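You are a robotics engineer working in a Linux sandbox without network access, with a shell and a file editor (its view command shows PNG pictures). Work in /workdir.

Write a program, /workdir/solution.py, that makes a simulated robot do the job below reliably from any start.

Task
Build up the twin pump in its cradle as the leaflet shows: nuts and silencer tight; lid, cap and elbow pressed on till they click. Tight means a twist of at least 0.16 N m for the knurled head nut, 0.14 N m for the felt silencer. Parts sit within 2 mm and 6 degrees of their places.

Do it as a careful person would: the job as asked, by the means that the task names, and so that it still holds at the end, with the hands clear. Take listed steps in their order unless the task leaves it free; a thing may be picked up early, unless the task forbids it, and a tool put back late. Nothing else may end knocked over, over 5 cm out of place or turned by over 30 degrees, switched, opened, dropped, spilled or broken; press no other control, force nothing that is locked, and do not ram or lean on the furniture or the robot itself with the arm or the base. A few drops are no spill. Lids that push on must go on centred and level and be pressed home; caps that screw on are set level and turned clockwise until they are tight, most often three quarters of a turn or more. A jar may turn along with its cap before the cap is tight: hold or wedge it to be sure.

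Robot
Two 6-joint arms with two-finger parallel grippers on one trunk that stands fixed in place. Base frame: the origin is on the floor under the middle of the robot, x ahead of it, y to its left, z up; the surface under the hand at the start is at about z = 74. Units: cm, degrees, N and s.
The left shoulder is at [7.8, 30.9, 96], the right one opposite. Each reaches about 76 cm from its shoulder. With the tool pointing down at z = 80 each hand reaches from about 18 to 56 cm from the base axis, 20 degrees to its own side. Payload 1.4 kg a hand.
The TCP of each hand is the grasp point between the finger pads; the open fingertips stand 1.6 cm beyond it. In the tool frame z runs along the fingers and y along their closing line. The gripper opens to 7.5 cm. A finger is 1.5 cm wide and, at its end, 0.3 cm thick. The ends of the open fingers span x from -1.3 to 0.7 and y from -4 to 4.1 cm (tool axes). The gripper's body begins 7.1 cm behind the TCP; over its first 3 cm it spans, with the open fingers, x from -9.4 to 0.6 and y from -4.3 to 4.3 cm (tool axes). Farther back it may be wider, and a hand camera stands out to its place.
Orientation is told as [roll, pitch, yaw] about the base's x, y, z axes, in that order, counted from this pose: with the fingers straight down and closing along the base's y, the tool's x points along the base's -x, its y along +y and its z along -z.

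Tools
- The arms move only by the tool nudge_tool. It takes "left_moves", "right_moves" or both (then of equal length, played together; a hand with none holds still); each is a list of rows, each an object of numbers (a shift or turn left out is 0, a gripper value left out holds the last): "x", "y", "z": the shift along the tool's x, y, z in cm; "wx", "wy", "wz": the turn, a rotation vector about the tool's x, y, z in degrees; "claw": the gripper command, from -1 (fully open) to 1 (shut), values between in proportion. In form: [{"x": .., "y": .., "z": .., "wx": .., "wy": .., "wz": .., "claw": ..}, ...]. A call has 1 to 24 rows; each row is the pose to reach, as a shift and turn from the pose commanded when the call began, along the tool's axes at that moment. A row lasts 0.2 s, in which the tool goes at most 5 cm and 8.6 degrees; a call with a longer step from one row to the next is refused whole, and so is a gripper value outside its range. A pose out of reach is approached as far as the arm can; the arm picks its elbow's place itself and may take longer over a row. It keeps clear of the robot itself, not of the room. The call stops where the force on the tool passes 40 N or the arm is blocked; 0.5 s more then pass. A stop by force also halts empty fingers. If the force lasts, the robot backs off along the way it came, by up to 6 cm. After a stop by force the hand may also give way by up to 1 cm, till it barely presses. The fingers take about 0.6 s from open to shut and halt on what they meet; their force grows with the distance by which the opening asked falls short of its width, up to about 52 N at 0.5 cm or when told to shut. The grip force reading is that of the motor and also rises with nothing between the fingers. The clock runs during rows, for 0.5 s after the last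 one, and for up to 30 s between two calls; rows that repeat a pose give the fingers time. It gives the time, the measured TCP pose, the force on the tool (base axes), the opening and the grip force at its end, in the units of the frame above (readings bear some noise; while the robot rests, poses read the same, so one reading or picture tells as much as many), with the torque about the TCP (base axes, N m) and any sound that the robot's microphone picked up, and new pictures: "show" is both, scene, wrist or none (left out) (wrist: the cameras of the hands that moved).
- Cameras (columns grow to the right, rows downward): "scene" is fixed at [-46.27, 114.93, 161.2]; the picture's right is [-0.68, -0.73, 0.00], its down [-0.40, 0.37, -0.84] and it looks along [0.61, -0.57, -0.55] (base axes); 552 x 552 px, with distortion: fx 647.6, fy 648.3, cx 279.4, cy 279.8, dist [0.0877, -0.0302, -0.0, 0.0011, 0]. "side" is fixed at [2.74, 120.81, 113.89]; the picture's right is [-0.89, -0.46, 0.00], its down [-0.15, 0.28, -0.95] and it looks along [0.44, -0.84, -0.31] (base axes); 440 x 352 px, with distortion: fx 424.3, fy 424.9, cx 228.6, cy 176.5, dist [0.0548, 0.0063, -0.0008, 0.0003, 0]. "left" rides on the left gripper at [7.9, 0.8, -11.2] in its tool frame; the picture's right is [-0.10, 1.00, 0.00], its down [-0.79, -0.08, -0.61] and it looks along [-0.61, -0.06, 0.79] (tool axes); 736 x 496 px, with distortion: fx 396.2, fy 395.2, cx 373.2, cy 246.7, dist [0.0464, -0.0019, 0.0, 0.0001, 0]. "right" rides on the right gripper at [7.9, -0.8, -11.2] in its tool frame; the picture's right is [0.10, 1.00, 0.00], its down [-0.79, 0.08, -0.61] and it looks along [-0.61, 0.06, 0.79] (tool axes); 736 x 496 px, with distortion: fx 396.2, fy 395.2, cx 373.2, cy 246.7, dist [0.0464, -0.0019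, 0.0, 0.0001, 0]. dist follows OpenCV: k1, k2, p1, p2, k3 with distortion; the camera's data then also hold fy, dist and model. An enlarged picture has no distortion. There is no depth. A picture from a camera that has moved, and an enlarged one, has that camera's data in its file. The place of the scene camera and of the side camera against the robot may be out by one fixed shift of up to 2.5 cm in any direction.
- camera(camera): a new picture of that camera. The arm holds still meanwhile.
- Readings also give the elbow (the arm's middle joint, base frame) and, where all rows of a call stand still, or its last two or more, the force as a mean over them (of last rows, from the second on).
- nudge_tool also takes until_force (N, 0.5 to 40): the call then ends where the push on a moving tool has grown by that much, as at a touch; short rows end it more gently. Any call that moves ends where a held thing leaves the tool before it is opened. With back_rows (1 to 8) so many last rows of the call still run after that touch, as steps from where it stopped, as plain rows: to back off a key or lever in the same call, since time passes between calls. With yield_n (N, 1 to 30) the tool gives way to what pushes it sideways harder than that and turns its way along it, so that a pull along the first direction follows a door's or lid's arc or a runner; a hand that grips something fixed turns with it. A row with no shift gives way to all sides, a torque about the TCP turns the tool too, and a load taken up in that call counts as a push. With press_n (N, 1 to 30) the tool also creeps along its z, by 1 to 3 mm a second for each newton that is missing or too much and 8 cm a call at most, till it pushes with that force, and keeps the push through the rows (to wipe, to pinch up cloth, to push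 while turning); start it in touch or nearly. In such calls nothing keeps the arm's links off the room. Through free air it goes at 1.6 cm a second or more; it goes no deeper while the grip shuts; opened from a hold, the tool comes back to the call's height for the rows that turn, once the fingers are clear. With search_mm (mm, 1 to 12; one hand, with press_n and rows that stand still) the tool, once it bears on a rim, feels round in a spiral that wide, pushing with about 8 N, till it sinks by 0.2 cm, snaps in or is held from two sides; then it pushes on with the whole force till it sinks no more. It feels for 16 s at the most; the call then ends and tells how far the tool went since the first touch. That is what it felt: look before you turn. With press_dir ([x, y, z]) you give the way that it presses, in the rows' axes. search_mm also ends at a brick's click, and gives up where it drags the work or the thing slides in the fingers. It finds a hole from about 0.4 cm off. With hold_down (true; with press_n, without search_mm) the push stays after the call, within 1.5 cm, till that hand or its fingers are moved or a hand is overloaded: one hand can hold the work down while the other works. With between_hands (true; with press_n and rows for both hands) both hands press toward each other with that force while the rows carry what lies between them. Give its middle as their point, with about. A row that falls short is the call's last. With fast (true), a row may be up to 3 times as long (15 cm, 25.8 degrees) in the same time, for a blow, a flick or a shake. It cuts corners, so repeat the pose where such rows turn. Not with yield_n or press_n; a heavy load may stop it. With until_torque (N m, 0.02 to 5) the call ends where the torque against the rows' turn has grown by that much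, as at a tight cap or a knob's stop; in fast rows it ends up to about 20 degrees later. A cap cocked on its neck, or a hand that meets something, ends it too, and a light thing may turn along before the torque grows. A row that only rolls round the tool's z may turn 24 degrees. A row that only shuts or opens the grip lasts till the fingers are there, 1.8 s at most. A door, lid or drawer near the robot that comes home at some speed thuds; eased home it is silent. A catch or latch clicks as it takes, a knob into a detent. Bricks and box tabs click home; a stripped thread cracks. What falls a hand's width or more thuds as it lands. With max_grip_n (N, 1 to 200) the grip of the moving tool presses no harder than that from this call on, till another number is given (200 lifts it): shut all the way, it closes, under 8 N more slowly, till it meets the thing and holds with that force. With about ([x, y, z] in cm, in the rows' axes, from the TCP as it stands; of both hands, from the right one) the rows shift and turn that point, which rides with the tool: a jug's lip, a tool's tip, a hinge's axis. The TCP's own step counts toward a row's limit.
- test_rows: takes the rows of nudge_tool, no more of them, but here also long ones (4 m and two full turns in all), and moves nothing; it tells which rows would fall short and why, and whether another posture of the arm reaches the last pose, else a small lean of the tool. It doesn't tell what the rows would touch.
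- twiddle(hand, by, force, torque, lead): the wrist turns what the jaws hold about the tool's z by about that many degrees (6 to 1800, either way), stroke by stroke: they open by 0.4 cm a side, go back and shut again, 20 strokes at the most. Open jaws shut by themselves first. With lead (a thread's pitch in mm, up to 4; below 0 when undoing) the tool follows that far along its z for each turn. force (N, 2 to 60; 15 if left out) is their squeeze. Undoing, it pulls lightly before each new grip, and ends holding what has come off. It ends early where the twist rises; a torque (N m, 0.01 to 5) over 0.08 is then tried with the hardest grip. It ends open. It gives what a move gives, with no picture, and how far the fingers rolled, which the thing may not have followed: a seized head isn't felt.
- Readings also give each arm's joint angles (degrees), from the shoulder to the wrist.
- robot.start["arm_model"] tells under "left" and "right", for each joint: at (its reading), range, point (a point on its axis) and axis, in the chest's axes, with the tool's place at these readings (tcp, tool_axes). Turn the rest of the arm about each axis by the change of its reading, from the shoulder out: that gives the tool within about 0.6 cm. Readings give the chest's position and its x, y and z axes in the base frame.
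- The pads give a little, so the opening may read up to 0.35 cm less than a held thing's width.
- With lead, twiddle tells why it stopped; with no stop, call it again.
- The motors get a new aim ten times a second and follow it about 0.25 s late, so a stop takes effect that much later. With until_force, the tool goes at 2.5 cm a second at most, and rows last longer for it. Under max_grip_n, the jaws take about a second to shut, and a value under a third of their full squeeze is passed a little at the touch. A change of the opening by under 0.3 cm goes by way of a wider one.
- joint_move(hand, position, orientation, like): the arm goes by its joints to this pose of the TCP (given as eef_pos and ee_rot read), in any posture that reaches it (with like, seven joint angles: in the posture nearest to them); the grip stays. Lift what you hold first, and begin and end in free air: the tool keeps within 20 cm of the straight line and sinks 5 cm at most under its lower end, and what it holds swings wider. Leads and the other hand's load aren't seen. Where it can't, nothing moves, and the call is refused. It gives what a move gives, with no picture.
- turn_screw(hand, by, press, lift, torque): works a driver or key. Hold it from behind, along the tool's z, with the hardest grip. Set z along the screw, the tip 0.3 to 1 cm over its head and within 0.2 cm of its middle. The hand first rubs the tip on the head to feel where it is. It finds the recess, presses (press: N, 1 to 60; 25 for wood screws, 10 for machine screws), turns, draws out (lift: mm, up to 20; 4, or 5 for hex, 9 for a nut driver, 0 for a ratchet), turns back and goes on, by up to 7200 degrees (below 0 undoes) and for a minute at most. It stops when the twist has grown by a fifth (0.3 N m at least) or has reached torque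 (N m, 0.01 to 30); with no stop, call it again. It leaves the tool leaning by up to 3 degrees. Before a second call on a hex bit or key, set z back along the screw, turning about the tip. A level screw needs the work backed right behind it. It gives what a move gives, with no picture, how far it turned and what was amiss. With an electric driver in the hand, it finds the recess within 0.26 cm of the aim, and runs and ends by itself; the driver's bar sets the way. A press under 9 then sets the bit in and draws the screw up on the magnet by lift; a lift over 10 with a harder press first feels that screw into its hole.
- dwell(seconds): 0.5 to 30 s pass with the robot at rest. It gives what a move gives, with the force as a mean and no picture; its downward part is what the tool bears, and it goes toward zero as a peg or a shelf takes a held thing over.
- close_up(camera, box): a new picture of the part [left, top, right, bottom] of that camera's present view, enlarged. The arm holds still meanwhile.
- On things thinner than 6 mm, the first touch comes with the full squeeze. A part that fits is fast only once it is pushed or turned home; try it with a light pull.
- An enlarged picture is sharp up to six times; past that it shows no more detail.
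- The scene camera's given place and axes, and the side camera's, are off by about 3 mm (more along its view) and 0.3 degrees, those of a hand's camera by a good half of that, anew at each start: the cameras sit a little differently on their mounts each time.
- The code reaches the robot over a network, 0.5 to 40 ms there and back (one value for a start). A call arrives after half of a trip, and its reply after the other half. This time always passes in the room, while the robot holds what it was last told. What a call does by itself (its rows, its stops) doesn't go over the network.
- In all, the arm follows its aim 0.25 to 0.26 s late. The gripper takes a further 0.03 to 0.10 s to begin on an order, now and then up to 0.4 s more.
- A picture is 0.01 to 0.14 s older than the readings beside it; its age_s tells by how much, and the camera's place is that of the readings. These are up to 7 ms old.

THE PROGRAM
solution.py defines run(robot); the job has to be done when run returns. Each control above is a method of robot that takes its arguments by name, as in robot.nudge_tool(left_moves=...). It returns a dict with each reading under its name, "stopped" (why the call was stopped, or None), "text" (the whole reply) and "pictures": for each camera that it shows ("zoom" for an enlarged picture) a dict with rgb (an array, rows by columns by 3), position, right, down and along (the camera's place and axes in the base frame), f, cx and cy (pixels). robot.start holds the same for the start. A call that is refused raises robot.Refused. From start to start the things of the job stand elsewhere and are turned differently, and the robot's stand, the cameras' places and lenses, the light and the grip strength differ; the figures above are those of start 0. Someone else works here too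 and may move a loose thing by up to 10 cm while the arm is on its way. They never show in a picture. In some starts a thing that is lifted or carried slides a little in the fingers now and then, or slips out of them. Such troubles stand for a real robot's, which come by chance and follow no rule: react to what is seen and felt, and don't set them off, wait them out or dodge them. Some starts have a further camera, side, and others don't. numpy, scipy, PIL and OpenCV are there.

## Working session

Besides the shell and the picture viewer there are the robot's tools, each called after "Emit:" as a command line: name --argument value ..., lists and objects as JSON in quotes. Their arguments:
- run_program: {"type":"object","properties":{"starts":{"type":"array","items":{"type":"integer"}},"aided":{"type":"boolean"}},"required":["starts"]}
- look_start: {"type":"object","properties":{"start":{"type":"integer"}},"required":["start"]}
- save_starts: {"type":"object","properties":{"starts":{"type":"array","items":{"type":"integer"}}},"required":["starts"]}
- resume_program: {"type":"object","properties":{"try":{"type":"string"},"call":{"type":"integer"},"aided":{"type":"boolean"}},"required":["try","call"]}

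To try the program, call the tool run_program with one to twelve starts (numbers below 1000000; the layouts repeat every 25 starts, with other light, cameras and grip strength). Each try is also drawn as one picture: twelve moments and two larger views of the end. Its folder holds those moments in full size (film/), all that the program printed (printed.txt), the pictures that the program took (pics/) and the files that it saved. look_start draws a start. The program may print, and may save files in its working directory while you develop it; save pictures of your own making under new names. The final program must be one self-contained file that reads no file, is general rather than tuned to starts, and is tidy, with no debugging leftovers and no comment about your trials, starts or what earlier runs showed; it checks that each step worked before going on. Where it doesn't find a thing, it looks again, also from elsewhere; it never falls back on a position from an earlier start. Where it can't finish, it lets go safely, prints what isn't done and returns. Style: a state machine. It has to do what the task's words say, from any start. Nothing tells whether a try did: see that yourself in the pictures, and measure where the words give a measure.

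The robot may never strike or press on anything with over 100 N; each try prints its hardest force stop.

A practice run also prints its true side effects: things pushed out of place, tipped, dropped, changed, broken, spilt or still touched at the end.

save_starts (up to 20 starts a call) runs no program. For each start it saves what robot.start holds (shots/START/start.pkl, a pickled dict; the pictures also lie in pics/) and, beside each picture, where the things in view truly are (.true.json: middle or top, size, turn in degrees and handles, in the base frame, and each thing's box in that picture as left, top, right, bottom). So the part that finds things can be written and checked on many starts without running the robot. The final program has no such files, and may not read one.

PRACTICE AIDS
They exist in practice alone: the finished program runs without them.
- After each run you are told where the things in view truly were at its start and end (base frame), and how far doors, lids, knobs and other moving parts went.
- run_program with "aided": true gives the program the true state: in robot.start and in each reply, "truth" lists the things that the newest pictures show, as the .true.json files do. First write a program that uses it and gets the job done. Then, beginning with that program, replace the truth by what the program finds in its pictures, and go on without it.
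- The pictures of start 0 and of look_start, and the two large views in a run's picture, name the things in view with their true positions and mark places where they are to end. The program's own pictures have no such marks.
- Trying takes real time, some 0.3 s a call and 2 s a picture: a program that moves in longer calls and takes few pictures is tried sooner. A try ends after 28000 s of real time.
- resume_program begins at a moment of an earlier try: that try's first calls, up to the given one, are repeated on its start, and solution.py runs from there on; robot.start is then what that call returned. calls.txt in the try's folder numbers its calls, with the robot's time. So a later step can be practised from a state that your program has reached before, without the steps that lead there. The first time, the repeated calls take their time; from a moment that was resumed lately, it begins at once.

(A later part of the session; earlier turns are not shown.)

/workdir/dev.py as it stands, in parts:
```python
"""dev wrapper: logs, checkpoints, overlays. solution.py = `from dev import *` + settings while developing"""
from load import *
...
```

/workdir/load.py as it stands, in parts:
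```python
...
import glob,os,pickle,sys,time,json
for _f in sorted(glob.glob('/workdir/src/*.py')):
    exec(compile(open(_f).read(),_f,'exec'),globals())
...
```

```bash
cd /workdir && cat src/e_route.py src/f_bench.py src/c_parts_kinds.py
```

```text
# ---------------------------------------------------------------- room to move

class Space:
    """The room that an arm has among obstacles, with a given opening and load."""

    ROOMY, HIGH = 1.7, 7.8

    def __init__(self, arm, obstacles, width, load=None):
        self.arm, self.obstacles = arm, obstacles
        self.hand = self.centres, self.radii = hand_balls(arm.side, width)
        self.low = self.centres[:, 2] > -0.5
        if load is not None:
            self.centres = np.r_[self.centres, load]
            self.radii = np.r_[self.radii, np.zeros(len(load))]
            self.low = np.r_[self.low, np.ones(len(load), bool)]

    def gaps(self, joints, enough=ROOMY, graze=0.0):
        """The narrowest gap at each posture. Fingertips and load may come `graze` nearer to the table."""
        return np.minimum(*self.room(joints, enough, graze))

    def room(self, joints, enough=ROOMY, graze=0.0):
        """For each posture, the gap to the obstacles and the height over the table."""
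        tools = self.arm.true(joints)
        centres = self.centres @ tools[:, :3, :3].transpose(0, 2, 1) + tools[:, None, :3, 3]
        places, axes, _ = self.arm.chain.forward(joints)
        motor = -self.arm.chain.sign * axes[:, 4]
        links = [places[:, 2] + share * (places[:, 3] - places[:, 2]) for share in (0.3, 0.5, 0.7, 0.85, 1.0)]
        links += [places[:, 3:5].mean(1), places[:, 4] + 3.5 * motor, places[:, 4] + 6.5 * motor]
        centres = np.concatenate([centres, np.stack(links, 1)], 1)
        radii = np.r_[self.radii, np.full(len(links), 4.6)]
        above = centres[..., 2] - radii - TABLE + graze * np.r_[self.low, np.zeros(len(links))]
        gaps = np.minimum(self.obstacles.gaps(centres, radii, enough).min(1), self.own_gaps(joints, enough))
        return gaps, above.min(1)

    def own_gaps(self, joints, enough):
        """How near the hand comes to the trunk and to its own arm, by the readings, as the robot itself judges it."""
        (centres, radii), (places, _, tools) = self.hand, self.arm.chain.forward(joints)
        centres = centres @ tools[:, :3, :3].transpose(0, 2, 1) + tools[:, None, :3, 3]
        upper, offsets = unit(places[:, 2:3] - places[:, 1:2]), centres - places[:, 1:2]
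        along = (offsets * upper).sum(2, keepdims=True).clip(0, Chain.UPPER)
        gaps = [np.linalg.norm(offsets - along * upper, axis=2) - radii - 5.5,
                np.linalg.norm((centres - self.arm.chain.foot)[..., :2], axis=2) - radii - 6.6,
                TRUNK.gaps(centres, radii, enough + 0.9) - 0.9]
        return np.min(gaps, (0, 2))

    def route(self, start, goal):
        """Readings along a clear way between two postures, or None."""
        ends = np.array([start, goal])
        end_gaps, end_heights = self.room(ends)
        end_places = self.arm.chain.tool(ends)[:, :3, 3]

        def leg(a, b):
            count = int(np.abs((b - a) * [1.0, 1.0, 0.8, 0.5, 0.4, 0.3]).max() / 1.2) + 1
            return a + np.outer(np.arange(1, count + 1) / count, b - a)

        def clear(joints):
            away = np.linalg.norm(self.arm.chain.tool(joints)[:, None, :3, 3] - end_places, axis=2)
            gaps, heights = self.room(joints)
            roomy = gaps >= np.minimum((end_gaps - 0.15 + 0.15 * away).min(1), self.ROOMY - 0.2)
            high = heights >= np.minimum((end_heights - 0.5 + 0.25 * away).min(1), self.HIGH)
            return roomy & high & (self.arm.slack(joints) > min(self.arm.slack(ends).min() - 0.1, 0))

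        if clear(leg(start, goal)).all():
            return leg(start, goal)
        random = np.random.default_rng(0)
        for count, wander in ((60, 1.0), (150, 1.6)):
            nodes = start + np.outer(random.uniform(-0.5, 1.5, count).clip(0, 1), goal - start)
            change = random.normal(size=(count, 6)) * [4, 0, 9, 6, 4, 8] * wander
            change[:, 1] = -random.uniform(2, 32 * wander, count)
            change[:, 3] -= change[:, 1] * random.uniform(0.3, 1, count) + change[:, 2]
            nodes = nodes + change
            raised = np.array([shifted(tool, UP * rise) for tool in self.arm.true(ends) for rise in (2, 4, 7, 11, 16)])
            nodes = np.r_[self.arm.joints_for(raised), nodes]
            nodes = nodes[self.arm.slack(nodes) > 3]
            nodes = np.r_[ends, nodes[clear(nodes)]]
            lengths = np.linalg.norm((nodes[:, None] - nodes) * [1.0, 1.0, 0.8, 0.5, 0.4, 0.3], axis=2) + 4
            lengths[0, 1] = lengths[1, 0] = np.inf
            checked = set()
            for _ in range(4 * count):
                total, before = dijkstra(np.where(np.isfinite(lengths), lengths, 0), indices=1, return_predecessors=True)
                if not np.isfinite(total[0]):
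                    break
                stops = [0]
                while stops[-1] != 1:
                    stops.append(before[stops[-1]])
                for a, b in zip(stops, stops[1:]):
                    if (a, b) not in checked and not clear(leg(nodes[a], nodes[b])).all():
                        lengths[a, b] = lengths[b, a] = np.inf
                        break
                    checked.add((a, b))
                else:
                    return np.concatenate([leg(nodes[a], nodes[b]) for a, b in zip(stops, stops[1:])])
        return None



# ---------------------------------------------------------------- what stands on the table

def upright_poses(places, yaws, z):
    """Level poses at each of the places with each of the yaws."""
    poses = np.array([pose([0, 0, z], yaw=yaw) for yaw in yaws])[None].repeat(len(places), 0)
    poses[..., :2, 3] = np.asarray(places)[:, None, :2]
    return poses.reshape(-1, 4, 4)


class Bench:
    """What is known of the table: the pump with its fitted parts, the loose parts and the furniture."""

    NEAR_EDGE = 16.5
    BARE_PUMP = pump_shape()

    def __init__(self, gauge):
        self.gauge = gauge
        self.loose, self.fitted, self.fixtures = [], [], []
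        self.leaflets = self.votes = None

    # -- the pump and the furniture

    def find_pump(self, view, camera):
        """Looks for the cradle anywhere on the table. Returns the fit of the pump, or None."""
        poses = inverse(camera) @ upright_poses(np.mgrid[25:70, -60:60].reshape(2, -1).T, [0], BED)
        match, shown = CRADLE_PAINT.match(view, poses)
        best = np.argmax(match * (shown > 0.6))
        fit = Fit(view, self.BARE_PUMP, poses[best], spread([1.5, 1.5, 1.0], [1.0, 1.0, 3.0])).run()
        return fit if match[best] > 0.55 and fit.score > 0.55 else None

    def place_pump(self, where):
        self.gauge.place_pump(pose([*where[:2, 3], BED], yaw=yaw_of(where)))
        places = np.mgrid[16:32:1.0, -48:49:1.5].reshape(2, -1).T + where[:2, 3]
        self.leaflets = upright_poses(places, range(-12, 13, 3), TABLE)
        self.votes = np.zeros(len(self.leaflets))

    def note_leaflet(self, view, camera, cover):
        """Adds up, for each place where the leaflet may stand, how well its rim fits this picture."""
        hidden = self.mask(view, camera, Shape().add(cover, camera), 25.0)
        inward = unit(np.clip(LEAFLET_RIM, [0.6, -20, 2], [14.3, 20, 26]) - LEAFLET_RIM)
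        poses = inverse(camera) @ self.leaflets
        for points, gain, loss in ((LEAFLET_RIM + 0.9 * inward, 1, 1), (LEAFLET_RIM - 1.1 * inward, -1, 0)):
            seen = points @ poses[:, :3, :3].transpose(0, 2, 1) + poses[:, None, :3, 3]
            pixels = view.project(seen)
            cells = pixels.clip(0, view.size - 1).astype(int)
            shown = view.holds(pixels) & (seen[..., 2] > 5) & ~hidden[cells[..., 1], cells[..., 0]]
            paper = view.colour("paper", pixels)
            self.votes += (shown * (gain * paper - loss * (1 - paper))).sum(1)

    def furniture(self):
        """The robot's trunk, the wall, the rails at the table's ends and the leaflet."""
        shape = Shape().add(TRUNK)
        if self.leaflets is None:
            return shape
        x, y = self.gauge.pump[:2, 3]
        shape.prism(outline(4, 300, 0, (x + 49, y)), TABLE, 200)
        for end in (y - 66, y + 67):
            shape.prism(outline(80, 6, 0, (x + 12, end)), TABLE, TABLE + 5)
            shape.prism(outline(10, 8, 0, (x + 45, end)), TABLE, 200)
        likely = self.leaflets[self.votes >= self.votes.max() - 3]
        corners = LEAFLET.solids[0].corners
        return shape.solid(np.concatenate([carry(where, corners) for where in likely[::len(likely) // 40 + 1]]))

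    def assembly(self, without=None):
        """The pump with the parts fitted so far, in its own frame."""
        shape = Shape().add(self.BARE_PUMP)
        for part in self.fitted:
            if part is not without:
                shape.add(part.kind.shape, part.pose)
        return shape

    def obstacles(self, without=None):
        shape = self.furniture()
        if self.leaflets is None:
            return shape.prism(outline(70, 200, 0, (55, 0)), TABLE, TABLE + 19)
        shape.add(self.assembly(without), self.gauge.pump, edges=False)
        for fixture, where in self.fixtures:
            shape.add(fixture, where, edges=False)
        for part in self.loose:
            if part is not without:
                shape.add(part.kind.shape, part.pose, edges=False)
        return shape

    def blinds(self):
        """What may hide loose parts."""
        return self.furniture().add(self.assembly(), self.gauge.pump, edges=False)

    def floor(self, spacing):
        """A grid over the table top that is within reach, and which of its points are free of furniture."""
        x, y = self.gauge.pump[:2, 3]
        grid = np.stack(np.meshgrid(np.arange(self.NEAR_EDGE + 1, x + 42, spacing), np.arange(y - 60, y + 61, spacing),
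                                    [TABLE], indexing="ij"), -1)[:, :, 0]
        reach = np.hypot(grid[..., 0] - 6, np.abs(grid[..., 1]) - 30)
        return grid, (reach < 79) & (np.abs(carry(inverse(self.gauge.pump), grid)[..., :2]) > [6.5, 11.3]).any(-1)

    # -- loose parts

    @staticmethod
    def mask(view, camera, blinds, depth=None):
        """The pixels at which something stands before the table."""
        columns, rows = np.meshgrid(*(np.arange(0, count, 4) + 1.5 for count in view.size))
        rays = view.rays(np.c_[columns.ravel(), rows.ravel()]) @ camera[:3, :3].T
        if depth is None:
            depth = ((camera[2, 3] - TABLE - 0.1) / np.maximum(-rays[:, 2], 0.2))[:, None]
        hidden = blinds.hides(camera[:3, 3], camera[:3, 3] + rays * depth, 0.12).reshape(columns.shape)
        return cv2.dilate(hidden.astype(np.uint8), np.ones((2, 2))).repeat(4, 0).repeat(4, 1) > 0

    @staticmethod
    def well_seen(lens, camera, points, far=55.0):
        """Which of these points lie in the picture, near enough and steeply enough below the camera."""
        seen = carry(inverse(camera), points)
        distance = np.linalg.norm(seen, axis=-1)
        steep = camera[2, 3] - points[..., 2] > np.minimum(0.012 * distance, 0.55) * distance
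        return (seen[..., 2] > 4) & lens.holds(lens.project(seen)) & (distance < far) & steep

    def candidates(self, view, camera, hidden, kind, rest):
        """Poses at which the colours of this kind show, the best first."""
        spacing = 0.3 if kind.radius < 3 else 0.45
        grid, free = self.floor(spacing)
        colour, probes, _ = kind.paint.groups[0]
        tops = grid + UP * (rest + probes[0, :, 2].mean())
        free &= self.well_seen(view, camera, tops)
        pixels = view.project(carry(inverse(camera), tops[free]))
        cells = pixels.astype(int)
        coloured = np.zeros(free.shape, np.uint8)
        coloured[free] = (view.colour(colour, pixels) > 0.5) & ~hidden[cells[:, 1], cells[:, 0]]
        away = cv2.distanceTransform(1 - coloured, cv2.DIST_L2, 3) * spacing
        hollow = kind in (SLEEVE, GASKET)
        poses = upright_poses(grid[free & (away < (2.6 if hollow else 0.5))], range(0, kind.period or 1, 15), TABLE + rest)
        match, shown = kind.paint.match(view, inverse(camera) @ poses, hidden)
        match *= (shown > 0.65) * (0.9 + 0.1 * shown)
        order = np.argsort(-match)[:(match > 0.72).sum()]
        return poses[order]

    def scan(self, view, camera, cover, kinds):
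        """Brings the list of loose parts up to date with a picture, looking for parts of these kinds."""
        hidden = self.mask(view, camera, self.blinds().add(cover, camera))
        eye, found, explained = camera[:3, 3], [], Shape()
        for part in self.loose:
            if part.kind not in kinds:
                explained.add(part.body(), part.pose, edges=False)
        for kind, rest in [(kind, rest) for kind in KINDS if kind in kinds for rest in kind.rests]:
            poses = self.candidates(view, camera, hidden, kind, rest)
            for _ in range(6):
                rays = poses[:, :3, 3] + UP * kind.height - eye
                poses = poses[~explained.hides(eye, eye + rays * (TABLE - eye[2]) / rays[:, 2:], 0.2)]
                if not len(poses):
                    break
                for part in self.identify(view, camera, cover, hidden, Part(kind, poses[0], rest)):
                    found.append(part)
                    explained.add(part.body(), part.pose, edges=False)
                poses = poses[np.linalg.norm(poses[:, :2, 3] - poses[0, :2, 3], axis=1) > 0.6 * kind.radius + 0.6]
        for part in list(self.loose):
            if part not in found and self.should_show(view, camera, hidden, part):
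                self.loose.remove(part)
        ranked = sorted(dict.fromkeys(found + self.loose), key=lambda part: -part.rank)
        self.loose = []
        for part in ranked:
            if all(norm((part.place - other.place)[:2]) > 0.55 * max(part.kind.radius, other.kind.radius) + 0.7
                   for other in self.loose):
                self.loose.append(part)

    def identify(self, view, camera, cover, hidden, part):
        """The part that truly lies near this supposed one, in a list; the list is empty if there is none."""
        kind, distance = part.kind, norm(part.place - camera[:3, 3])
        worth = 1 / (1 + (distance / 70) ** 2)
        for known in self.loose:
            turned = abs(wrap(yaw_of(known.pose) - yaw_of(part.pose), kind.period)) if kind.period else 0
            if known.kind is kind and norm(known.place - part.place) < 1.0 and turned < 15 and known.rank > 0.8 * worth:
                return [known]
        doubt = spread([0.35, 0.35, 0.12], [0.5, 0.5, 8 if kind.period else 0.1])
        fit = Fit(view, kind.shape, inverse(camera) @ part.pose, doubt, cover).run(1, 400)
        match = kind.paint.match(view, fit.pose[None], hidden)[0][0]
        part.pose, part.rank = camera @ fit.pose, fit.score * match * worth
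        return [part] if fit.score > 0.62 and match > 0.75 else []

    def should_show(self, view, camera, hidden, part):
        """Tells whether nothing keeps this part from showing in the picture, and yet its colours don't."""
        corners = carry(part.pose, part.kind.hull)
        others = Shape()
        for other in self.loose:
            if other is not part:
                others.add(other.kind.shape, other.pose, edges=False)
        if not self.well_seen(view, camera, corners, 45).all() or others.hides(camera[:3, 3], corners, 0.5).any():
            return False
        near = upright_poses(part.place[:2] + np.mgrid[-1:1.1:0.25, -1:1.1:0.25].reshape(2, -1).T,
                             [yaw_of(part.pose)], part.place[2])
        match, shown = part.kind.paint.match(view, inverse(camera) @ near, hidden)
        return shown.min() > 0.95 and match.max() < 0.6

    def note_fixtures(self):
        """The pipe's holder and the gaskets' stands stay where these parts were first seen."""
        for part in self.loose:
            if part.fixture:
                self.fixtures = [(shape, where) for shape, where in self.fixtures if norm((where[:3, 3] - part.place)[:2]) > 4]
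                self.fixtures.append((part.fixture, shifted(part.level, -part.rest * UP)))


def dots(z, *points):
    """Points at one height, each with its mirror images about both axes."""
    return at_height(np.unique([(sx * x, sy * y) for x, y in points for sx in (-1, 1) for sy in (-1, 1)], axis=0), z)


def hoop(radius, z, centre=(0, 0), count=12):
    return at_height(circle(radius, centre, count), z)


def surroundings(points, height, colour="mat"):
    """The paint group that asks for this colour all round a thing."""
    return colour, 0.85, at_height(points[:, :2], 0), at_height(points[:, :2], height)


class Kind:
    """One kind of part.

    period: the turn after which it looks the same, 0 if it is round.
    grips: for each closing line, its yaw against the part's y, the part's width along it, its middle,
        and how far above the part's foot the fingertips stay.
    lead: how far above its seat it first meets the pump.
    fastening: what makes it fast, if anything: "click" or "screw".
    rests: the heights over the table at which it may lie.
    rim: the height of the edge behind which a finger can rake it in; None if it would fall over.
    holes: x, y and radius of the holes in its top that take a fingertip's corner.
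    """

    def __init__(self, name, shape, paint, period, grips, lead, fastening=None, rests=(0.0,), rim=None, holes=()):
        self.name, self.shape, self.paint, self.period = name, shape, paint, period
        self.grips, self.lead, self.fastening, self.rests = grips, lead, fastening, rests
        self.rim, self.holes = rim, holes
        corners = np.concatenate([solid.corners for solid in shape.solids])
        self.hull = corners[ConvexHull(corners).vertices]
        self.height = corners[:, 2].max()
        self.radius = np.linalg.norm(corners[:, :2], axis=1).max()
        low, high = corners.min(0), corners.max(0)
        lattice = np.array(list(itertools.product(*(np.linspace(a, b, int((b - a) / 1.6) + 2) for a, b in zip(low, high)))))
        radial = np.linalg.norm(lattice[:, :2], axis=1, keepdims=True)
        self.bulk = np.c_[lattice[:, :2] * np.minimum(self.radius / np.maximum(radial, 1e-6), 1), lattice[:, 2]]

    def alike(self, where):
        """All poses in which the part lies as it does in this one."""
        return np.array([where @ pose(yaw=yaw) for yaw in np.arange(0, 360, self.period or 15)])

    def extent(self, direction, starts=np.zeros(2)):
        """How far the part's outline lies from these points, in a level direction of its own frame."""
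        planes = ConvexHull(self.hull[:, :2]).equations
        planes = planes[planes[:, :2] @ direction[:2] > 0.05]
        return ((-planes[:, 2] - starts @ planes[:, :2].T) / (planes[:, :2] @ direction[:2])).min(-1)

    def grasps(self, tilts):
        """The ways to hold the part with the tool leaning by these angles."""
        found = []
        for (yaw, width, middle, floor), tilt in itertools.product(self.grips, tilts):
            for way in (0, 180) if self.period == 360 else (0,):
                rotation = leaning(yaw + way, tilt)
                nip = rotation @ [0.55 * np.clip(tilt / 25, -1, 1), 0, 1.5]
                tool = pose([-nip[0], middle - nip[1], floor - tip_corners(rotation)[:, 2].min()], rotation)
                found.append(Grasp(inverse(tool), width, tilt, self.height - floor))
        return found


def tip_corners(rotations, width=0.0):
    """From the TCP to the outer corners of the fingers' ends, in base axes."""
    corners = np.array([(x, y * (width / 2 + 0.3), z) for x, z in ((0.6, 1.5), (-0.8, 1.35)) for y in (-1, 1)])
    return corners @ np.swapaxes(rotations, -1, -2)


def finger_ends(width):
    """Points along the edges of the fingers' ends, in the tool frame."""
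    loops = [np.array([(0.63, 0.6 * outer, -0.4), (0.6, 0.3 * outer, 1.5), (0.6, 0, 1.5), (0.6, 0.3 * outer, 1.5),
                       (-0.8, 0.3 * outer, 1.35), (-2.1, 0.6 * outer, -0.4)]) for outer in (0, 1)]
    points = np.concatenate([np.linspace(a, b, int(norm(b - a) / 0.07) + 1) for loop in loops for a, b in zip(loop, loop[1:])])
    return np.r_[points + [0, width / 2, 0], points * [1, -1, 1] - [0, width / 2, 0]]


class Grasp:
    """A way to hold a part: `hold` is the part's pose in the tool frame, `depth` how far the fingers reach down it."""

    def __init__(self, hold, width, tilt, depth, play=1.5):
        self.hold, self.width, self.tilt, self.depth = hold, width, tilt, depth
        self.wide, self.loose = min(width + play, 7.5), width + 0.6

    def tool(self, where):
        """The tool's pose at the part."""
        return where @ inverse(self.hold)


class Part:
    def __init__(self, kind, where, rest=0.0, rank=1.0):
        self.kind, self.pose, self.rest, self.rank = kind, where, rest, rank

    @property
    def place(self):
        return self.pose[:3, 3]

    @property
    def level(self):
        """Its pose, set flat on what it rests on."""
        return pose([*self.place[:2], TABLE + self.rest], yaw=yaw_of(self.pose))

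    @property
    def fixture(self):
        """The holder or the stand that it rests on, if any."""
        return {PIPE: HOLDER, GASKET: STAND}.get(self.kind) if self.rest else None

    def body(self):
        """Its solids together with those of its fixture."""
        return Shape().add(self.kind.shape).add(self.fixture or Shape(), pose(-self.rest * UP))


AROUND_PLAN = dots(0, (5.1, 0), (5.1, 1.6), (3.6, 3.5), (1.8, 3.5), (0, 3.5))
HEAD_FACE = dots(2.2, (2.4, 0), (3.7, 1.9), (2.0, 2.2), (2.5, 1.0))
STUD_HOLES = [(x, 0, 0.33) for x in STUDS]
HEAD_HOLES = [(0, -1.6, 0.5), (0, 1.2, 0.5)] + STUD_HOLES
BRASS_PORT = ("yellow", 0.45, hoop(0.62, 2.15, (0, -1.6), 8), hoop(0.35, 2.1, (0, -1.6), 8), hoop(0.8, 2.2, (0, -1.6), 8))

CAPACITOR = Kind("capacitor", capacitor_shape(),
                 Paint(("dark", 0.75, hoop(0.7, 6.4)), ("not dark", 0.6, hoop(1.3, 6.35), hoop(1.5, 5.5)),
                       surroundings(circle(2.1, corners=12), 6.3)),
                 0, [(0, 3.0, 0, 3.6)], 2.22)
LID = Kind("lid", lid_shape(),
           Paint(("yellow", 0.9, dots(1.08, (0, 0), (1.2, 1.5), (1.3, 0), (0, 1.6))),
                 surroundings(dots(0, (2.2, 0), (2.2, 1.4), (1.1, 2.5), (0, 2.5)), 1.08, "not yellow")),
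           180, [(0, 4.0, 0, 0.15), (90, 3.4, 0, 0.15)], 0.5, "click", rim=1.08)
CAP = Kind("cap", cap_shape(),
           Paint(("plain", 0.85, np.r_[hoop(0.6, 1.9), hoop(1.35, 1.9)]), ("dark", 0.5, hoop(1.35, 1.9)),
                 surroundings(circle(2.4, corners=12), 1.9)),
           0, [(0, 3.55, 0, 0.4)], 1.48, "click", rim=1.88)
SLEEVE = Kind("sleeve", sleeve_shape(),
              Paint(("dark", 0.7, hoop(2.4, 3.2, count=16), hoop(2.35, 2.0, count=16)),
                    surroundings(circle(3.1, corners=16), 3.2)),
              0, [(0, 5.0, 0, 1.0)], 2.6, rim=3.2, holes=[(0, 0, 2.3)])
PLATE = Kind("valve plate", plate_shape(),
             Paint(("light", 0.85, dots(0.98, (2.3, 0), (3.7, 1.9), (2.0, 2.2), (0.7, 2.1))),
                   ("not yellow", 0.95, dots(0.98, (0.6, 1.6), (0, 2.2), (0, 1.0))), surroundings(AROUND_PLAN, 0.98)),
             180, [(0, 5.6, 0, 0.15)], 4.36, rim=0.98, holes=STUD_HOLES)
REED = Kind("reed valve", reed_shape(),
            Paint(("blue", 0.75, dots(0.77, (0, 0), (0.45, 0.2), (1.45, 0.2))),
                  surroundings(dots(0, (2.3, 0), (1.4, 1.2)), 0.77, "not blue")),
            180, [(90, 3.41, 0, 0.08), (0, 1.2, 0, 0.24)], 0.72, rim=0.77)
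GASKET = Kind("gasket", gasket_shape(),
              Paint(("red", 0.85, dots(0.29, (0, 2.3), (1.8, 2.3), (3.4, 1.7), (3.4, 0.9))),
                    ("not red", 0.9, dots(0.29, (1.5, 1.0), (0, 0))), surroundings(AROUND_PLAN, 0.29, "not red")),
              180, [(0, 5.6, 0, -0.1)], 3.42, rests=(1.7, 0.0), rim=0.29)
BLACK_HEAD = Kind("black head", head_shape(),
                  Paint(("dark", 0.85, HEAD_FACE), BRASS_PORT, surroundings(AROUND_PLAN, 2.19)),
                  360, [(0, 5.6, 0, 0.6)], 3.12, rim=2.19, holes=HEAD_HOLES)
SILVER_HEAD = Kind("silver head", head_shape(),
                   Paint(("light", 0.8, HEAD_FACE), BRASS_PORT, surroundings(AROUND_PLAN, 2.19)),
                   360, [(0, 5.6, 0, 0.6)], 3.12, rim=2.19, holes=HEAD_HOLES)
NUT = Kind("nut", nut_shape(),
           Paint(("plain", 0.8, hoop(0.68, 1.4, count=8)), surroundings(circle(1.6, corners=10), 1.4)),
           0, [(0, 2.06, 0, 0.35)], 1.02, "screw", rim=1.4, holes=[(0, 0, 0.32)])
ELBOW = Kind("elbow", elbow_shape(),
             Paint(("yellow", 0.7, dots(2.73, (0.4, 0.4), (0, 0))),
                   ("blue", 0.45, *([(x, y, z) for x, z in circle(0.7, (0, 2.02), 8)[1:4]] for y in (-1.8, -2.0, -2.2))),
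                   surroundings(dots(0, (1.4, 0), (1.3, 1.3)), 2.73, "not yellow")),
             360, [(90, 1.556, 0, 1.1), (0, 2.9, -0.67, 1.1)], 0.73, "click")
SILENCER = Kind("silencer", silencer_shape(),
                Paint(("paper", 0.8, hoop(0.7, 5.6, count=8)), ("dark", 0.7, hoop(1.45, 5.4)),
                      surroundings(circle(2.2, corners=12), 5.4, "not dark")),
                0, [(0, 3.22, 0, 3.2)], 0.7, "screw")
PIPE = Kind("pipe", pipe_shape(),
            Paint(("copper", 0.75, dots(3.6, (0, 0), (0, 1.2), (0, 2.4), (0, 3.6))),
                  ("not copper", 0.9, dots(3.6, (0, 5.6), (1.1, 0), (1.1, 1.8)))),
            180, [(90, 0.93, 0, 2.3)], 0.86, rests=(0.3,))
KINDS = (GASKET, PIPE, BLACK_HEAD, SILVER_HEAD, PLATE, LID, SILENCER, CAPACITOR, SLEEVE, ELBOW, REED, CAP, NUT)

CRADLE_PAINT = Paint(("copper", 0.4, dots(0.77, (5.8, 0), (5.8, 3), (5.8, 8.5), (4, 10.5), (1.5, 10.5))),
                     ("not mat", 0.9, dots(10.7, (0, 6), (3, 4.5), (3, 7.5), (0, 0))),
                     ("not copper", 0.95, dots(0, (7.5, 0), (7.5, 5), (7.5, 10), (0, 12.3), (4, 12.3))))
LEAFLET_RIM = np.array([(0, y, 1.0) for y in range(-20, 21, 4)] + [(14.9, y, 27.0) for y in range(-20, 21, 4)]
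                       + [(14.9 * k / 8, y, 1 + 26 * k / 8) for k in range(1, 8) for y in (-21, 21)])
TRUNK = Shape().prism(outline(24.5, 87, 0, (4.2, 0)), 79.3, 86.2)
LEAFLET, HOLDER = leaflet_shape(), holder_shape()
STAND = Shape().prism(outline(12.4, 9.4), 0, 0.7).prism(outline(6.5, 3.4), 0, 1.65)
```

```bash
cd /workdir && cat > tools/build.sh <<'EOF'
#!/bin/sh
# builds the self-contained program into $1 (default solution.py)
cd /workdir
./py - "$@" <<'PY'
import glob,sys,re
parts=[open(f).read().strip('\n') for f in sorted(glob.glob('/workdir/src/*.py'))]
text='\n\n\n'.join(parts)+'\n'
text=re.sub(r'\n{4,}','\n\n\n',text)
out=sys.argv[1] if len(sys.argv)>1 else 'solution.py'
compile(text,out,'exec'); open(out,'w').write(text); print(out,len(text.split('\n')),'lines')
PY
EOF
chmod +x tools/build.sh; cat py; tools/build.sh scratch/built.py; cat tools/lg.sh; cat load.py; cat solution.py; tools/lg.sh 026_start8 1560 1800 | cut -c1-220
```

```text
#!/bin/bash
PYTHONPATH=/workdir:/workdir/scratch:$PYTHONPATH exec python3 "$@"
scratch/built.py 2460 lines
#!/bin/bash
# short view of a run's log: lg.sh RUN [from [to]]
R=$(ls -d /workdir/runs/$1* | head -1); cat $R/printed.txt
awk -v a=${2:-0} -v b=${3:-99999} '$1>=a && $1<=b' $R/log.txt | grep -vE "settle True|   grip|   fit (cap|lid|slee|valve|reed|gask|black|silv|nut|elb|sil|pipe)[a-z ]* (0\.[89]|1\.0)|fit pump 0\.[89]|CHOOSE|RELEASE|CHECK" | sed -E 's/ +/ /g; s/cpu [0-9]+//; s/^ ?([0-9]+) [0-9.]+ /\1 /; s/\[ /[/g' | cut -c1-260
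"""dev: loads src modules into one namespace"""
import glob,os,pickle,sys,time,json
for _f in sorted(glob.glob('/workdir/src/*.py')):
    exec(compile(open(_f).read(),_f,'exec'),globals())
def overlay(fit,where=None,img=None,col=None,scale=1):
    where=fit.pose if where is None else where
    img=cv2.resize(fit.view.rgb,None,fx=scale,fy=scale,interpolation=cv2.INTER_CUBIC) if img is None else img
    P,T=fit.visible(where)
    if len(P):
        px,n,_=fit.linearise(where,P,T); pl,w=fit.view.peaks(px,n,5,fit.shape.contrast); ok=(w*np.exp(-.5*(pl/1.2)**2)).max(1)>0.25
        for p,o in zip(px,ok):
            cv2.circle(img,tuple(int(round(((v+.5)*scale-.5)*8)) for v in p),9,col or ((0,255,255) if o else (255,0,255)),-1,cv2.LINE_AA,3)
    return img
def sheet(imgs,out,cols=2,scale=1.0,labels=None):
    imgs=[cv2.resize(i,None,fx=scale,fy=scale,interpolation=cv2.INTER_AREA) for i in imgs]
    h=max(i.shape[0] for i in imgs); w=max(i.shape[1] for i in imgs)
    W=np.zeros((h*((len(imgs)+cols-1)//cols),w*cols,3),np.uint8)
    for k,i in enumerate(imgs):
        y,x=(k//cols)*h,(k%cols)*w; W[y:y+i.shape[0],x:x+i.shape[1]]=i
        if labels: cv2.putText(W,str(labels[k]),(x+3,y+14),0,.45,(255,255,0),1,cv2.LINE_AA)
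    cv2.imwrite(out,W[...,::-1])
np.set_printoptions(precision=2,suppress=True,linewidth=170)
import sys; sys.path[:0]=['/workdir/scratch','/workdir']
from dev import *
def run(robot):
    dev_run(robot)
insert: the silencer doesn't go on
insert: the silencer doesn't go on
screw: the silencer doesn't show on its thread
approach: the arm was stopped on its way
the pipe is not on its seat
choose: no pipe can be found and taken
choose: no pipe can be found and taken
choose: no pipe can be found and taken
choose: no pipe can be found and taken
choose: no pipe can be found and taken
choose: no pipe can be found and taken
choose: no pipe can be found and taken
choose: no pipe can be found and taken
Not done: pipe
fitted 19 pump [ 43.58 -28.78  74.27]
1563 sink 0.25 0.02 [0.04 7.18 17.82 -0.49 -0.02 74.47] [1.9 1.6 4.5] 3
1564 sink 0.25 0.31 [0.02 7.17 17.51 -0.53 0.27 74.94] [0.3 0.3 2.5] 3
1565 sink 0.25 0.06 [0.07 7.15 17.45 -0.64 0.29 75.23] [-2.8 0.2 0.9] 3
1566 sink 0.25 0.24 [0.18 7. 17.21 -0.58 0.47 75. ] [-1.7 0. 2. ] 3
1567 sink 0.25 -0.02 [0.14 7.08 17.23 -0.68 0.49 75.12] [-6.8 -1. 0.3] 3
1568 bear [-0. -0. -5.] [0.16 7.02 17.23 -0.7 0.38 75.12] [1.2 0.3 4.9] 3
1569 bear [-0. -0. -7.] [0.13 7.07 17.19 -0.68 0.47 75.24] [1.9 -1.2 6.9] 3
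1570 bear [0. 0. 0.] [0.13 7.02 17.21 -0.64 0.51 75.2 ] [-6.2 -1. -4.2] 3
1577 hold [-0.3 -0.11 0.35 -1.24 2.45 -0.2 ]
1582 sink 0.25 0.20 [0.05 7.16 17.46 -0.33 0.25 75.28] [-3.4 -0.2 -0.8] 3
1583 sink 0.25 0.03 [0.06 7.15 17.43 -0.31 0.34 75.3 ] [-0.4 -0.2 1.7] 3
1584 sink 0.25 0.23 [0.11 7.15 17.2 -0.37 0.45 75.23] [-0.9 -0.8 1.5] 3
1585 sink 0.25 0.01 [0.14 7.07 17.19 -0.46 0.56 75.41] [-8.1 -1.4 -1.1] 3
1586 sink 0.25 -0.02 [0.17 6.98 17.21 -0.38 0.44 75.33] [-2.5 -0.3 2.5] 3
1587 bear [-0. -0. -5.] [0.17 6.95 17.2 -0.47 0.45 75.32] [-3.5 0.1 2.2] 3
1588 bear [-0. -0. -7.] [0.15 7.07 17.19 -0.46 0.44 75.57] [-1. -0.3 4.7] 3
1589 bear [0. 0. 0.] [0.14 7.08 17.22 -0.43 0.48 75.53] [-6.5 -1.9 -4.7] 3
1590 TROUBLE insert
1590 RECOVER silencer 
1591 bear [0. 0. 0.] [22.07 52.49 101.2 ] [1. 1.3 2.3] 0
1593 bear [0. 0. 0.] [0.24 7.18 21.38 -0.18 -0.17 75.64] [-0.1 0.4 -1.6] 3
1593 BRING silencer 
1595 hold [-0.38 -0.12 0.34 -1.48 3.58 -0.2 ]
1595 INSERT silencer 
1601 hold [-0.38 -0.12 0.34 -1.4 3.5 -0.27]
1604 sink 0.25 -0.04 [0.28 7.33 17.9 0.2 -0.76 75.64] [-4.1 0.4 0.5] 3
1605 sink 0.25 0.33 [0.06 7.25 17.57 0.06 0.03 75.22] [1.1 -0.2 3.3] 3
1606 sink 0.25 -0.00 [0.06 7.28 17.57 0.09 0.02 74.74] [0.4 0.6 3.4] 3
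1607 sink 0.25 0.01 [0.07 7.23 17.56 -0.01 0.03 74.84] [-1.1 1.2 3.5] 3
1608 bear [-0. -0. -5.] [0.06 7.34 17.56 0. -0.02 75. ] [-5.8 -1.3 0.7] 3
1609 bear [-0. -0. -7.] [0.07 7.36 17.56 0.02 0.06 75.07] [-2.8 -2.1 4.7] 3
1610 bear [0. 0. 0.] [0.12 7.39 17.78 0.06 -0.15 75.02] [-6.9 -1.9 -3.3] 3
1618 hold [-0.34 -0.11 0.35 -1.32 3.06 -0.29]
1623 sink 0.25 0.05 [0.04 7.25 17.54 0.49 0.39 75.64] [-4.4 0.2 -1.3] 3
1624 sink 0.25 0.12 [0.07 6.92 17.42 -0.13 0.55 75.27] [-1.5 0.5 0.6] 3
1625 sink 0.25 0.20 [0.15 7.02 17.22 -0.05 0.6 75.43] [-8.8 -1.3 -1.5] 3
1626 sink 0.25 0.01 [0.14 7.13 17.21 -0.06 0.6 75.77] [-4.2 -1.2 1. ] 3
1627 bear [-0. -0. -5.] [0.17 7.06 17.2 -0.03 0.6 75.67] [-6.1 -0.5 0.9] 3
1628 bear [-0. -0. -7.] [0.15 7.14 17.18 -0.15 0.61 75.83] [-7.1 -1.3 2.3] 3
1629 bear [0. 0. 0.] [0.15 7.14 17.24 -0.12 0.63 75.79] [-8.9 -2.4 -5.3] 3
1640 settle False [0.08 -0.14 0.26 -0.29 -0.83 0.26]
1641 hold [-0.44 -0.09 0.34 -1.13 4.38 -0.31]
1648 hold [-0.43 -0.12 0.35 -1.46 4.17 -0.33]
1649 sink 0.25 0.33 [-0.07 7.18 17.5 -0.42 1.37 75.15] [-6.1 0.4 -2. ] 3
1650 sink 0.25 0.04 [0.01 7.19 17.46 -0.05 -0.12 75.1 ] [11.3 1.3 2.7] 3
1651 sink 0.25 0.04 [0.03 7.14 17.42 -0.01 -0.09 75.01] [3. 0.7 5.1] 3
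1652 sink 0.25 0.26 [0.06 7.08 17.17 -0.13 0.23 74.97] [-8.4 -1.9 -0.1] 3
1653 sink 0.25 -0.01 [0.07 7. 17.18 -0.14 0.22 75.13] [-3.6 -0.1 2.2] 3
1654 bear [-0. -0. -5.] [0.06 7.05 17.19 -0.11 0.12 75.12] [-0.8 0.7 3.3] 3
1655 bear [-0. -0. -7.] [0.06 7.1 17.16 -0.1 0.12 75.22] [3. 1. 7.7] 3
1656 bear [0. 0. 0.] [0.08 7.04 17.18 -0.04 0.02 75.15] [8.9 0.4 4. ] 3
1660 hold [-0.48 -0.17 0.36 -1.97 5.01 -0.35]
1664 sink 0.25 0.25 [-0.03 7.31 17.57 -1.18 0.23 74.97] [-7.7 -1.8 -1.9] 3
1665 sink 0.25 0.32 [0.16 7.1 17.25 -0.99 0.61 75.09] [6.4 -0.2 3.8] 3
1666 sink 0.25 0.02 [0.16 7.05 17.23 -0.97 0.69 75.12] [-2.5 -0.1 -0.3] 3
1667 sink 0.25 -0.00 [0.16 7.05 17.23 -0.96 0.69 75. ] [-1.7 0.2 2.9] 3
1668 bear [-0. -0. -5.] [0.2 6.89 17.23 -1.02 0.7 74.88] [-2.5 0.6 1.5] 3
1669 bear [-0. -0. -7.] [0.19 6.99 17.21 -0.99 0.7 74.94] [-0.9 0.5 4.8] 3
1670 bear [0. 0. 0.] [0.19 7.05 17.25 -1.02 0.73 75.06] [-5.2 -0.8 -5. ] 3
1671 TROUBLE insert
1671 RECOVER silencer 
1672 bear [0. 0. 0.] [22.04 52.5 101.01] [-1.6 -2.5 -2.9] 0
1674 bear [0. 0. 0.] [0.13 7.12 21.33 -0.96 0.69 75.24] [-7.6 -2.3 -5.4] 3
1674 SET_DOWN silencer 
1677 hold [-0.51 -0.17 0.35 -2.07 5.14 -0.45]
1679 sink 0.35 0.27 [-5.99 18.06 0.01 -0.14 0.09 30.09] [0.5 -0.4 0.8] 3
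1680 sink 0.18 0.05 [-6. 18.1 -0.04 -0.14 0.09 30.11] [0.6 -0.7 2.8] 3
1681 sink 0.15 0.03 [-6.01 18.11 -0.07 -0.14 0.09 30.11] [1.3 0. 4. ] 3
1682 bear [-0. -0. -2.] [-6.02 18.14 -0.05 -0.06 0.14 30.2 ] [-0.3 -0.6 0.9] 3
1683 bear [0. 0. 0.] [-6.07 18.12 -0.06 -0.17 0.23 30.22] [-3. -2.8 -0.9] 3
1686 APPROACH silencer right silencer at [37.5 -10.7] tilt 20 cost 1.8 -> seat 
1688 TAKE silencer 
1690 fit silencer 0.78 164 [-0.01 0.01 0.05 0.04 0.11 -0. ]
1695 BRING silencer 
1697 hold [0.2 0.02 0.39 0.37 -0.12 0.02]
1697 INSERT silencer 
1704 hold [0.1 0.04 0.46 0.6 -0.1 0.04]
1709 sink 0.25 -0.01 [0. 7.26 17.98 0.25 0.03 75.7 ] [-0.3 0.8 2. ] 3
1710 sink 0.25 0.35 [-0.01 7.15 17.64 0.01 0.52 75.63] [3.6 0.7 3. ] 3
1711 sink 0.25 0.22 [-0.07 7.18 17.42 -0.05 0.85 75.68] [-0.2 0.1 1.9] 3
1712 sink 0.25 0.25 [-0.01 7.06 17.17 -0.3 1. 75.39] [-7.1 0.1 -0.8] 3
1713 sink 0.25 0.00 [-0.01 7.09 17.17 -0.31 1. 75.59] [-2.6 0.4 1.5] 3
1714 sink 0.25 -0.01 [-0.21 7.12 17.17 -0.03 -0.03 75.25] [12.4 1.7 5.2] 3
1715 bear [-0. -0. -5.] [-0.22 7.07 17.16 -0.04 0.07 75.27] [5.5 0.5 5. ] 3
1716 bear [-0. -0. -7.] [-0.2 7.02 17.14 -0.03 0.06 75.13] [2.8 1.2 7. ] 3
1717 bear [0. 0. 0.] [-0.23 7.19 17.16 0. 0.06 75.33] [-0.5 -0.9 -1.6] 3
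1717 START_THREAD silencer 
1718 swing [0.08 7.1 20.06] yaw -74.2 lag [0.19 1.7 -0.45 0.72 0.62 0.56] W [13.65 5.66 3.46 -0.74] tq 0.08 F [-11.6 -4.6 -1.8] w 3.08 
1719 bear [0. 0. 0.] [-0.02 7.48 17.12 0.37 0.04 -74.2 ] [-7.3 -4. -4. ] 3
1721 SCREW silencer 
1723 swing [-0.18 7.41 20.81] yaw 128.0 lag [-0.4 -0.48 0.4 0.65 0.28 -0.26] W [-5.58 -3. -2.04 0.09] tq -0.11 F [4.9 2.5 -0.7] w 4.74 
1724 seated True [0.12 7.09 17.13] 1.35
1728 swing [-0.02 6.97 20.22] yaw -101.3 lag [0.25 -0.35 1.33 0.24 -0.28 1.09] W [-13.8 -1.14 -7.66 -0.34] tq 0.09 F [2.6 -0.4 1.5] w 3.04 
1729 bear [0. 0. 0.] [43.57 -21.75 94.53] [-4. -2.6 0.4] 3
1731 swing [-0.13 7.36 20.83] yaw 127.5 lag [-0.27 -0.43 0.31 0.83 0.39 -0.5 ] W [-4.58 -2.4 -1.41 0.14] tq -0.09 F [6.7 3.3 2.2] w 4.74 
1732 seated True [0.09 7.06 17.08] 1.16
1735 swing [-0.04 7.03 20.22] yaw -101.4 lag [0.26 -0.14 1.12 0.45 -0.11 1.02] W [-10.6 -0.52 -6.18 -0.3 ] tq 0.06 F [1. -1.4 0.7] w 3.06 
1736 bear [0. 0. 0.] [43.51 -21.69 94.53] [-5.8 -2. -0.2] 3
1738 swing [-0.09 7.46 20.7 ] yaw 127.4 lag [-0.39 -0.8 0.77 0.54 0.38 -0.65] W [-10.69 -4.37 -4.43 0.19] tq -0.07 F [8.5 2.8 1.7] w 4.74 
1739 seated False [0. 7.2 17.08] 0.00
1739 TROUBLE screw
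1739 RECOVER silencer 
1740 bear [0. 0. 0.] [22.03 52.52 101. ] [-1.2 -1.7 -0.1] 0
1742 bear [0. 0. 0.] [43.47 -21.3 95.01] [-4. -0.5 -2.6] 3
1744 INSPECT silencer 
1747 fit pump 0.72 1194 [0.02 0.12 -0.05 -0.02 -0.12 -0.02]
1747 seated True [0.01 7.2 16.99] 0.05
1747 SCREW silencer 
1750 swing [0.25 7.2 20.57] yaw 122.6 lag [0.04 0.23 -1.21 2.93 0.62 -0.21] W [12.35 2.63 9.1 0.07] tq -0.11 F [3.9 1.7 0.7] w 4.77 
1751 seated True [0.09 7.02 17.02] 1.22
1755 settle False [-0.58 -0.16 0.11 -1.08 2.3 0.06]
1757 swing [0.07 7.17 20.06] yaw -101.6 lag [0.21 0.37 0.07 1.78 -0.02 0.91] W [2.01 1.69 0.91 -0.16] tq 0.18 F [9.2 1.4 5.9] w 3.08 
1758 bear [0. 0. 0.] [43.64 -21.62 94.35] [4.6 2. 3.2] 3
1760 swing [0.05 7.21 20.48] yaw 122.5 lag [-0.13 -0.31 -0.73 2.16 0.25 -0.37] W [5.33 0.43 5.73 0.09] tq -0.10 F [10. 2.4 2.5] w 4.74 
1761 seated True [0.1 7.08 16.93] 1.29
1765 settle False [-0.07 -0.04 0.18 -0.67 0.6 -0.11]
1767 swing [-0.07 6.95 20.06] yaw -101.8 lag [0.29 0.8 -0.32 1.81 -0.32 0.8 ] W [7.72 3.04 3.15 -0.1 ] tq 0.14 F [1.9 0.2 3.3] w 3.04 
1768 bear [0. 0. 0.] [43.53 -21.77 94.37] [9.2 1.8 5.9] 3
1770 swing [0.03 7.18 20.18] yaw 122.4 lag [-0.05 -0.41 -0.67 2.1 0.42 -0.32] W [4.16 0.46 5.27 0.09] tq -0.09 F [7.9 2.9 2.5] w 4.75 
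1771 seated True [0.13 7.05 16.92] 1.33
1775 settle False [0.13 0.09 0.45 -0.14 -0.12 0.03]
1777 swing [0.04 7.43 19.72] yaw 100.5 lag [-0.04 -1.2 1. -1. -0.34 -0.46] W [-15.83 -4. -6.45 0.11] tq 0.02 F [-0.1 0.6 0.4] w 3.08 stopped in row 3 (right hand): the torque grew by the amount 
1778 swing [0.27 7.41 19.71] yaw 97.9 lag [0.03 0.09 0.85 -1.8 0.29 3.84] W [-8.24 0.03 -6.17 -0.65] tq 0.94 F [-1.5 -2. 2.9] w 3.08 
1779 bear [0. 0. 0.] [43.82 -21.38 94. ] [-7.6 -1.9 -0.5] 3
1783 seated True [0.09 7.05 16.86] 1.13
1783 FITTED silencer [0.09 7.05 16.86 -1.02 -0.48 74.98]
1783 APPROACH pipe right pipe at [29.8 -28.6] tilt -25 cost 2.2 -> [23.5 -46.8] 
1784 TROUBLE approach
1784 RECOVER pipe 
1785 bear [0. 0. 0.] [22.09 52.69 101.09] [1. 0.6 -0.3] 0
1787 bear [0. 0. 0.] [37.96 -19.43 97.3 ] [-1.8 -3.1 -1. ] 3
1789 APPROACH pipe right pipe at [29.8 -28.6] tilt -30 cost 2.4 -> [23.5 -46.8] 
1792 TAKE pipe 
```

```bash
cd /workdir && R=runs/026_start8; ls $R $R/film; ls $R/ov | awk -F_ '$1>=1775 && $1<=1830' | tr '\n' ' '; grep -A14 -E '^#(1779|1784|1785|1787) ' $R/texts.txt | cut -c1-330 | head -90
```

```text
runs/026_start8:
calls.txt
ck
creep.txt
film
film.png
log.txt
ov
pics
printed.txt
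solution.py
texts.txt

runs/026_start8/film:
00_0s.png
01_87s.png
02_178s.png
03_386s.png
04_729s.png
05_1000s.png
06_1235s.png
07_1696s.png
08_2320s.png
09_2850s.png
10_3334s.png
11_3779s.png
1783_pump.jpg 1783_silencer.jpg 1792_pipe.jpg 1794_pipe.jpg 1808_pipe.jpg 1818_pipe.jpg 1820_pipe.jpg 1829_pipe.jpg 1829_pump.jpg #1779 nudge_tool {'right_moves': 2}
time_s: 2578.0
left_eef_pos: [22.23, 52.41, 102.73]
left_ee_rot: [0.7, -6.4, 49.2]
left_wrist_force: [0.1, 0.7, 1.0]
left_ft_torque: [-0.03, -0.01, -0.01]
left_width: 7.11
left_finger_force: 0.0
left_joint angles: [-53.3, 5.6, 0.0, 87.1, 80.9, 90.2, -4.1]
left_elbow: [8.62, 33.52, 122.55]
right_eef_pos: [43.47, -21.94, 95.41]
right_ee_rot: [4.0, -8.3, 98.6]
right_wrist_force: [-7.6, -1.9, -0.5]
right_ft_torque: [0.22, -0.45, 0.18]
right_width: 3.08
--
#1784 nudge_tool {'right_moves': 12}
time_s: 2589.0
left_eef_pos: [22.24, 52.41, 102.73]
left_ee_rot: [0.7, -6.4, 49.2]
left_wrist_force: [-0.1, -0.3, 0.3]
left_ft_torque: [-0.01, 0.0, 0.02]
left_width: 7.11
left_finger_force: 0.0
left_joint angles: [-53.3, 5.6, 0.0, 87.1, 80.9, 90.2, -4.1]
left_elbow: [8.62, 33.52, 122.55]
right_eef_pos: [37.26, -19.96, 98.5]
right_ee_rot: [-17.8, 10.3, 94.3]
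right_wrist_force: [-3.8, -3.2, -1.4]
right_ft_torque: [0.06, -0.1, 0.06]
right_width: 3.08
--
#1785 nudge_tool {'left_moves': 2}
time_s: 2589.9
left_eef_pos: [22.19, 52.45, 102.75]
left_ee_rot: [0.7, -6.4, 49.3]
left_wrist_force: [1.0, 0.6, -0.3]
left_ft_torque: [-0.01, -0.01, 0.03]
left_width: 7.11
left_finger_force: 0.0
left_joint angles: [-53.4, 5.6, 0.0, 87.1, 80.9, 90.2, -4.1]
left_elbow: [8.62, 33.52, 122.55]
right_eef_pos: [37.23, -19.96, 98.51]
right_ee_rot: [-17.7, 10.4, 94.3]
right_wrist_force: [-2.9, -1.8, -1.2]
right_ft_torque: [-0.07, -0.14, 0.06]
right_width: 3.08
--
#1787 nudge_tool {'right_moves': 2}
time_s: 2592.3
left_eef_pos: [22.19, 52.44, 102.75]
left_ee_rot: [0.7, -6.4, 49.3]
left_wrist_force: [0.0, 0.7, -0.6]
left_ft_torque: [-0.01, -0.02, 0.01]
left_width: 7.47
left_finger_force: 0.0
left_joint angles: [-53.4, 5.6, 0.0, 87.1, 80.9, 90.2, -4.1]
left_elbow: [8.62, 33.52, 122.55]
right_eef_pos: [37.42, -19.9, 98.53]
right_ee_rot: [-17.0, 11.0, 94.2]
right_wrist_force: [-1.8, -3.1, -1.0]
right_ft_torque: [0.22, -0.09, 0.16]
right_width: 3.08
```

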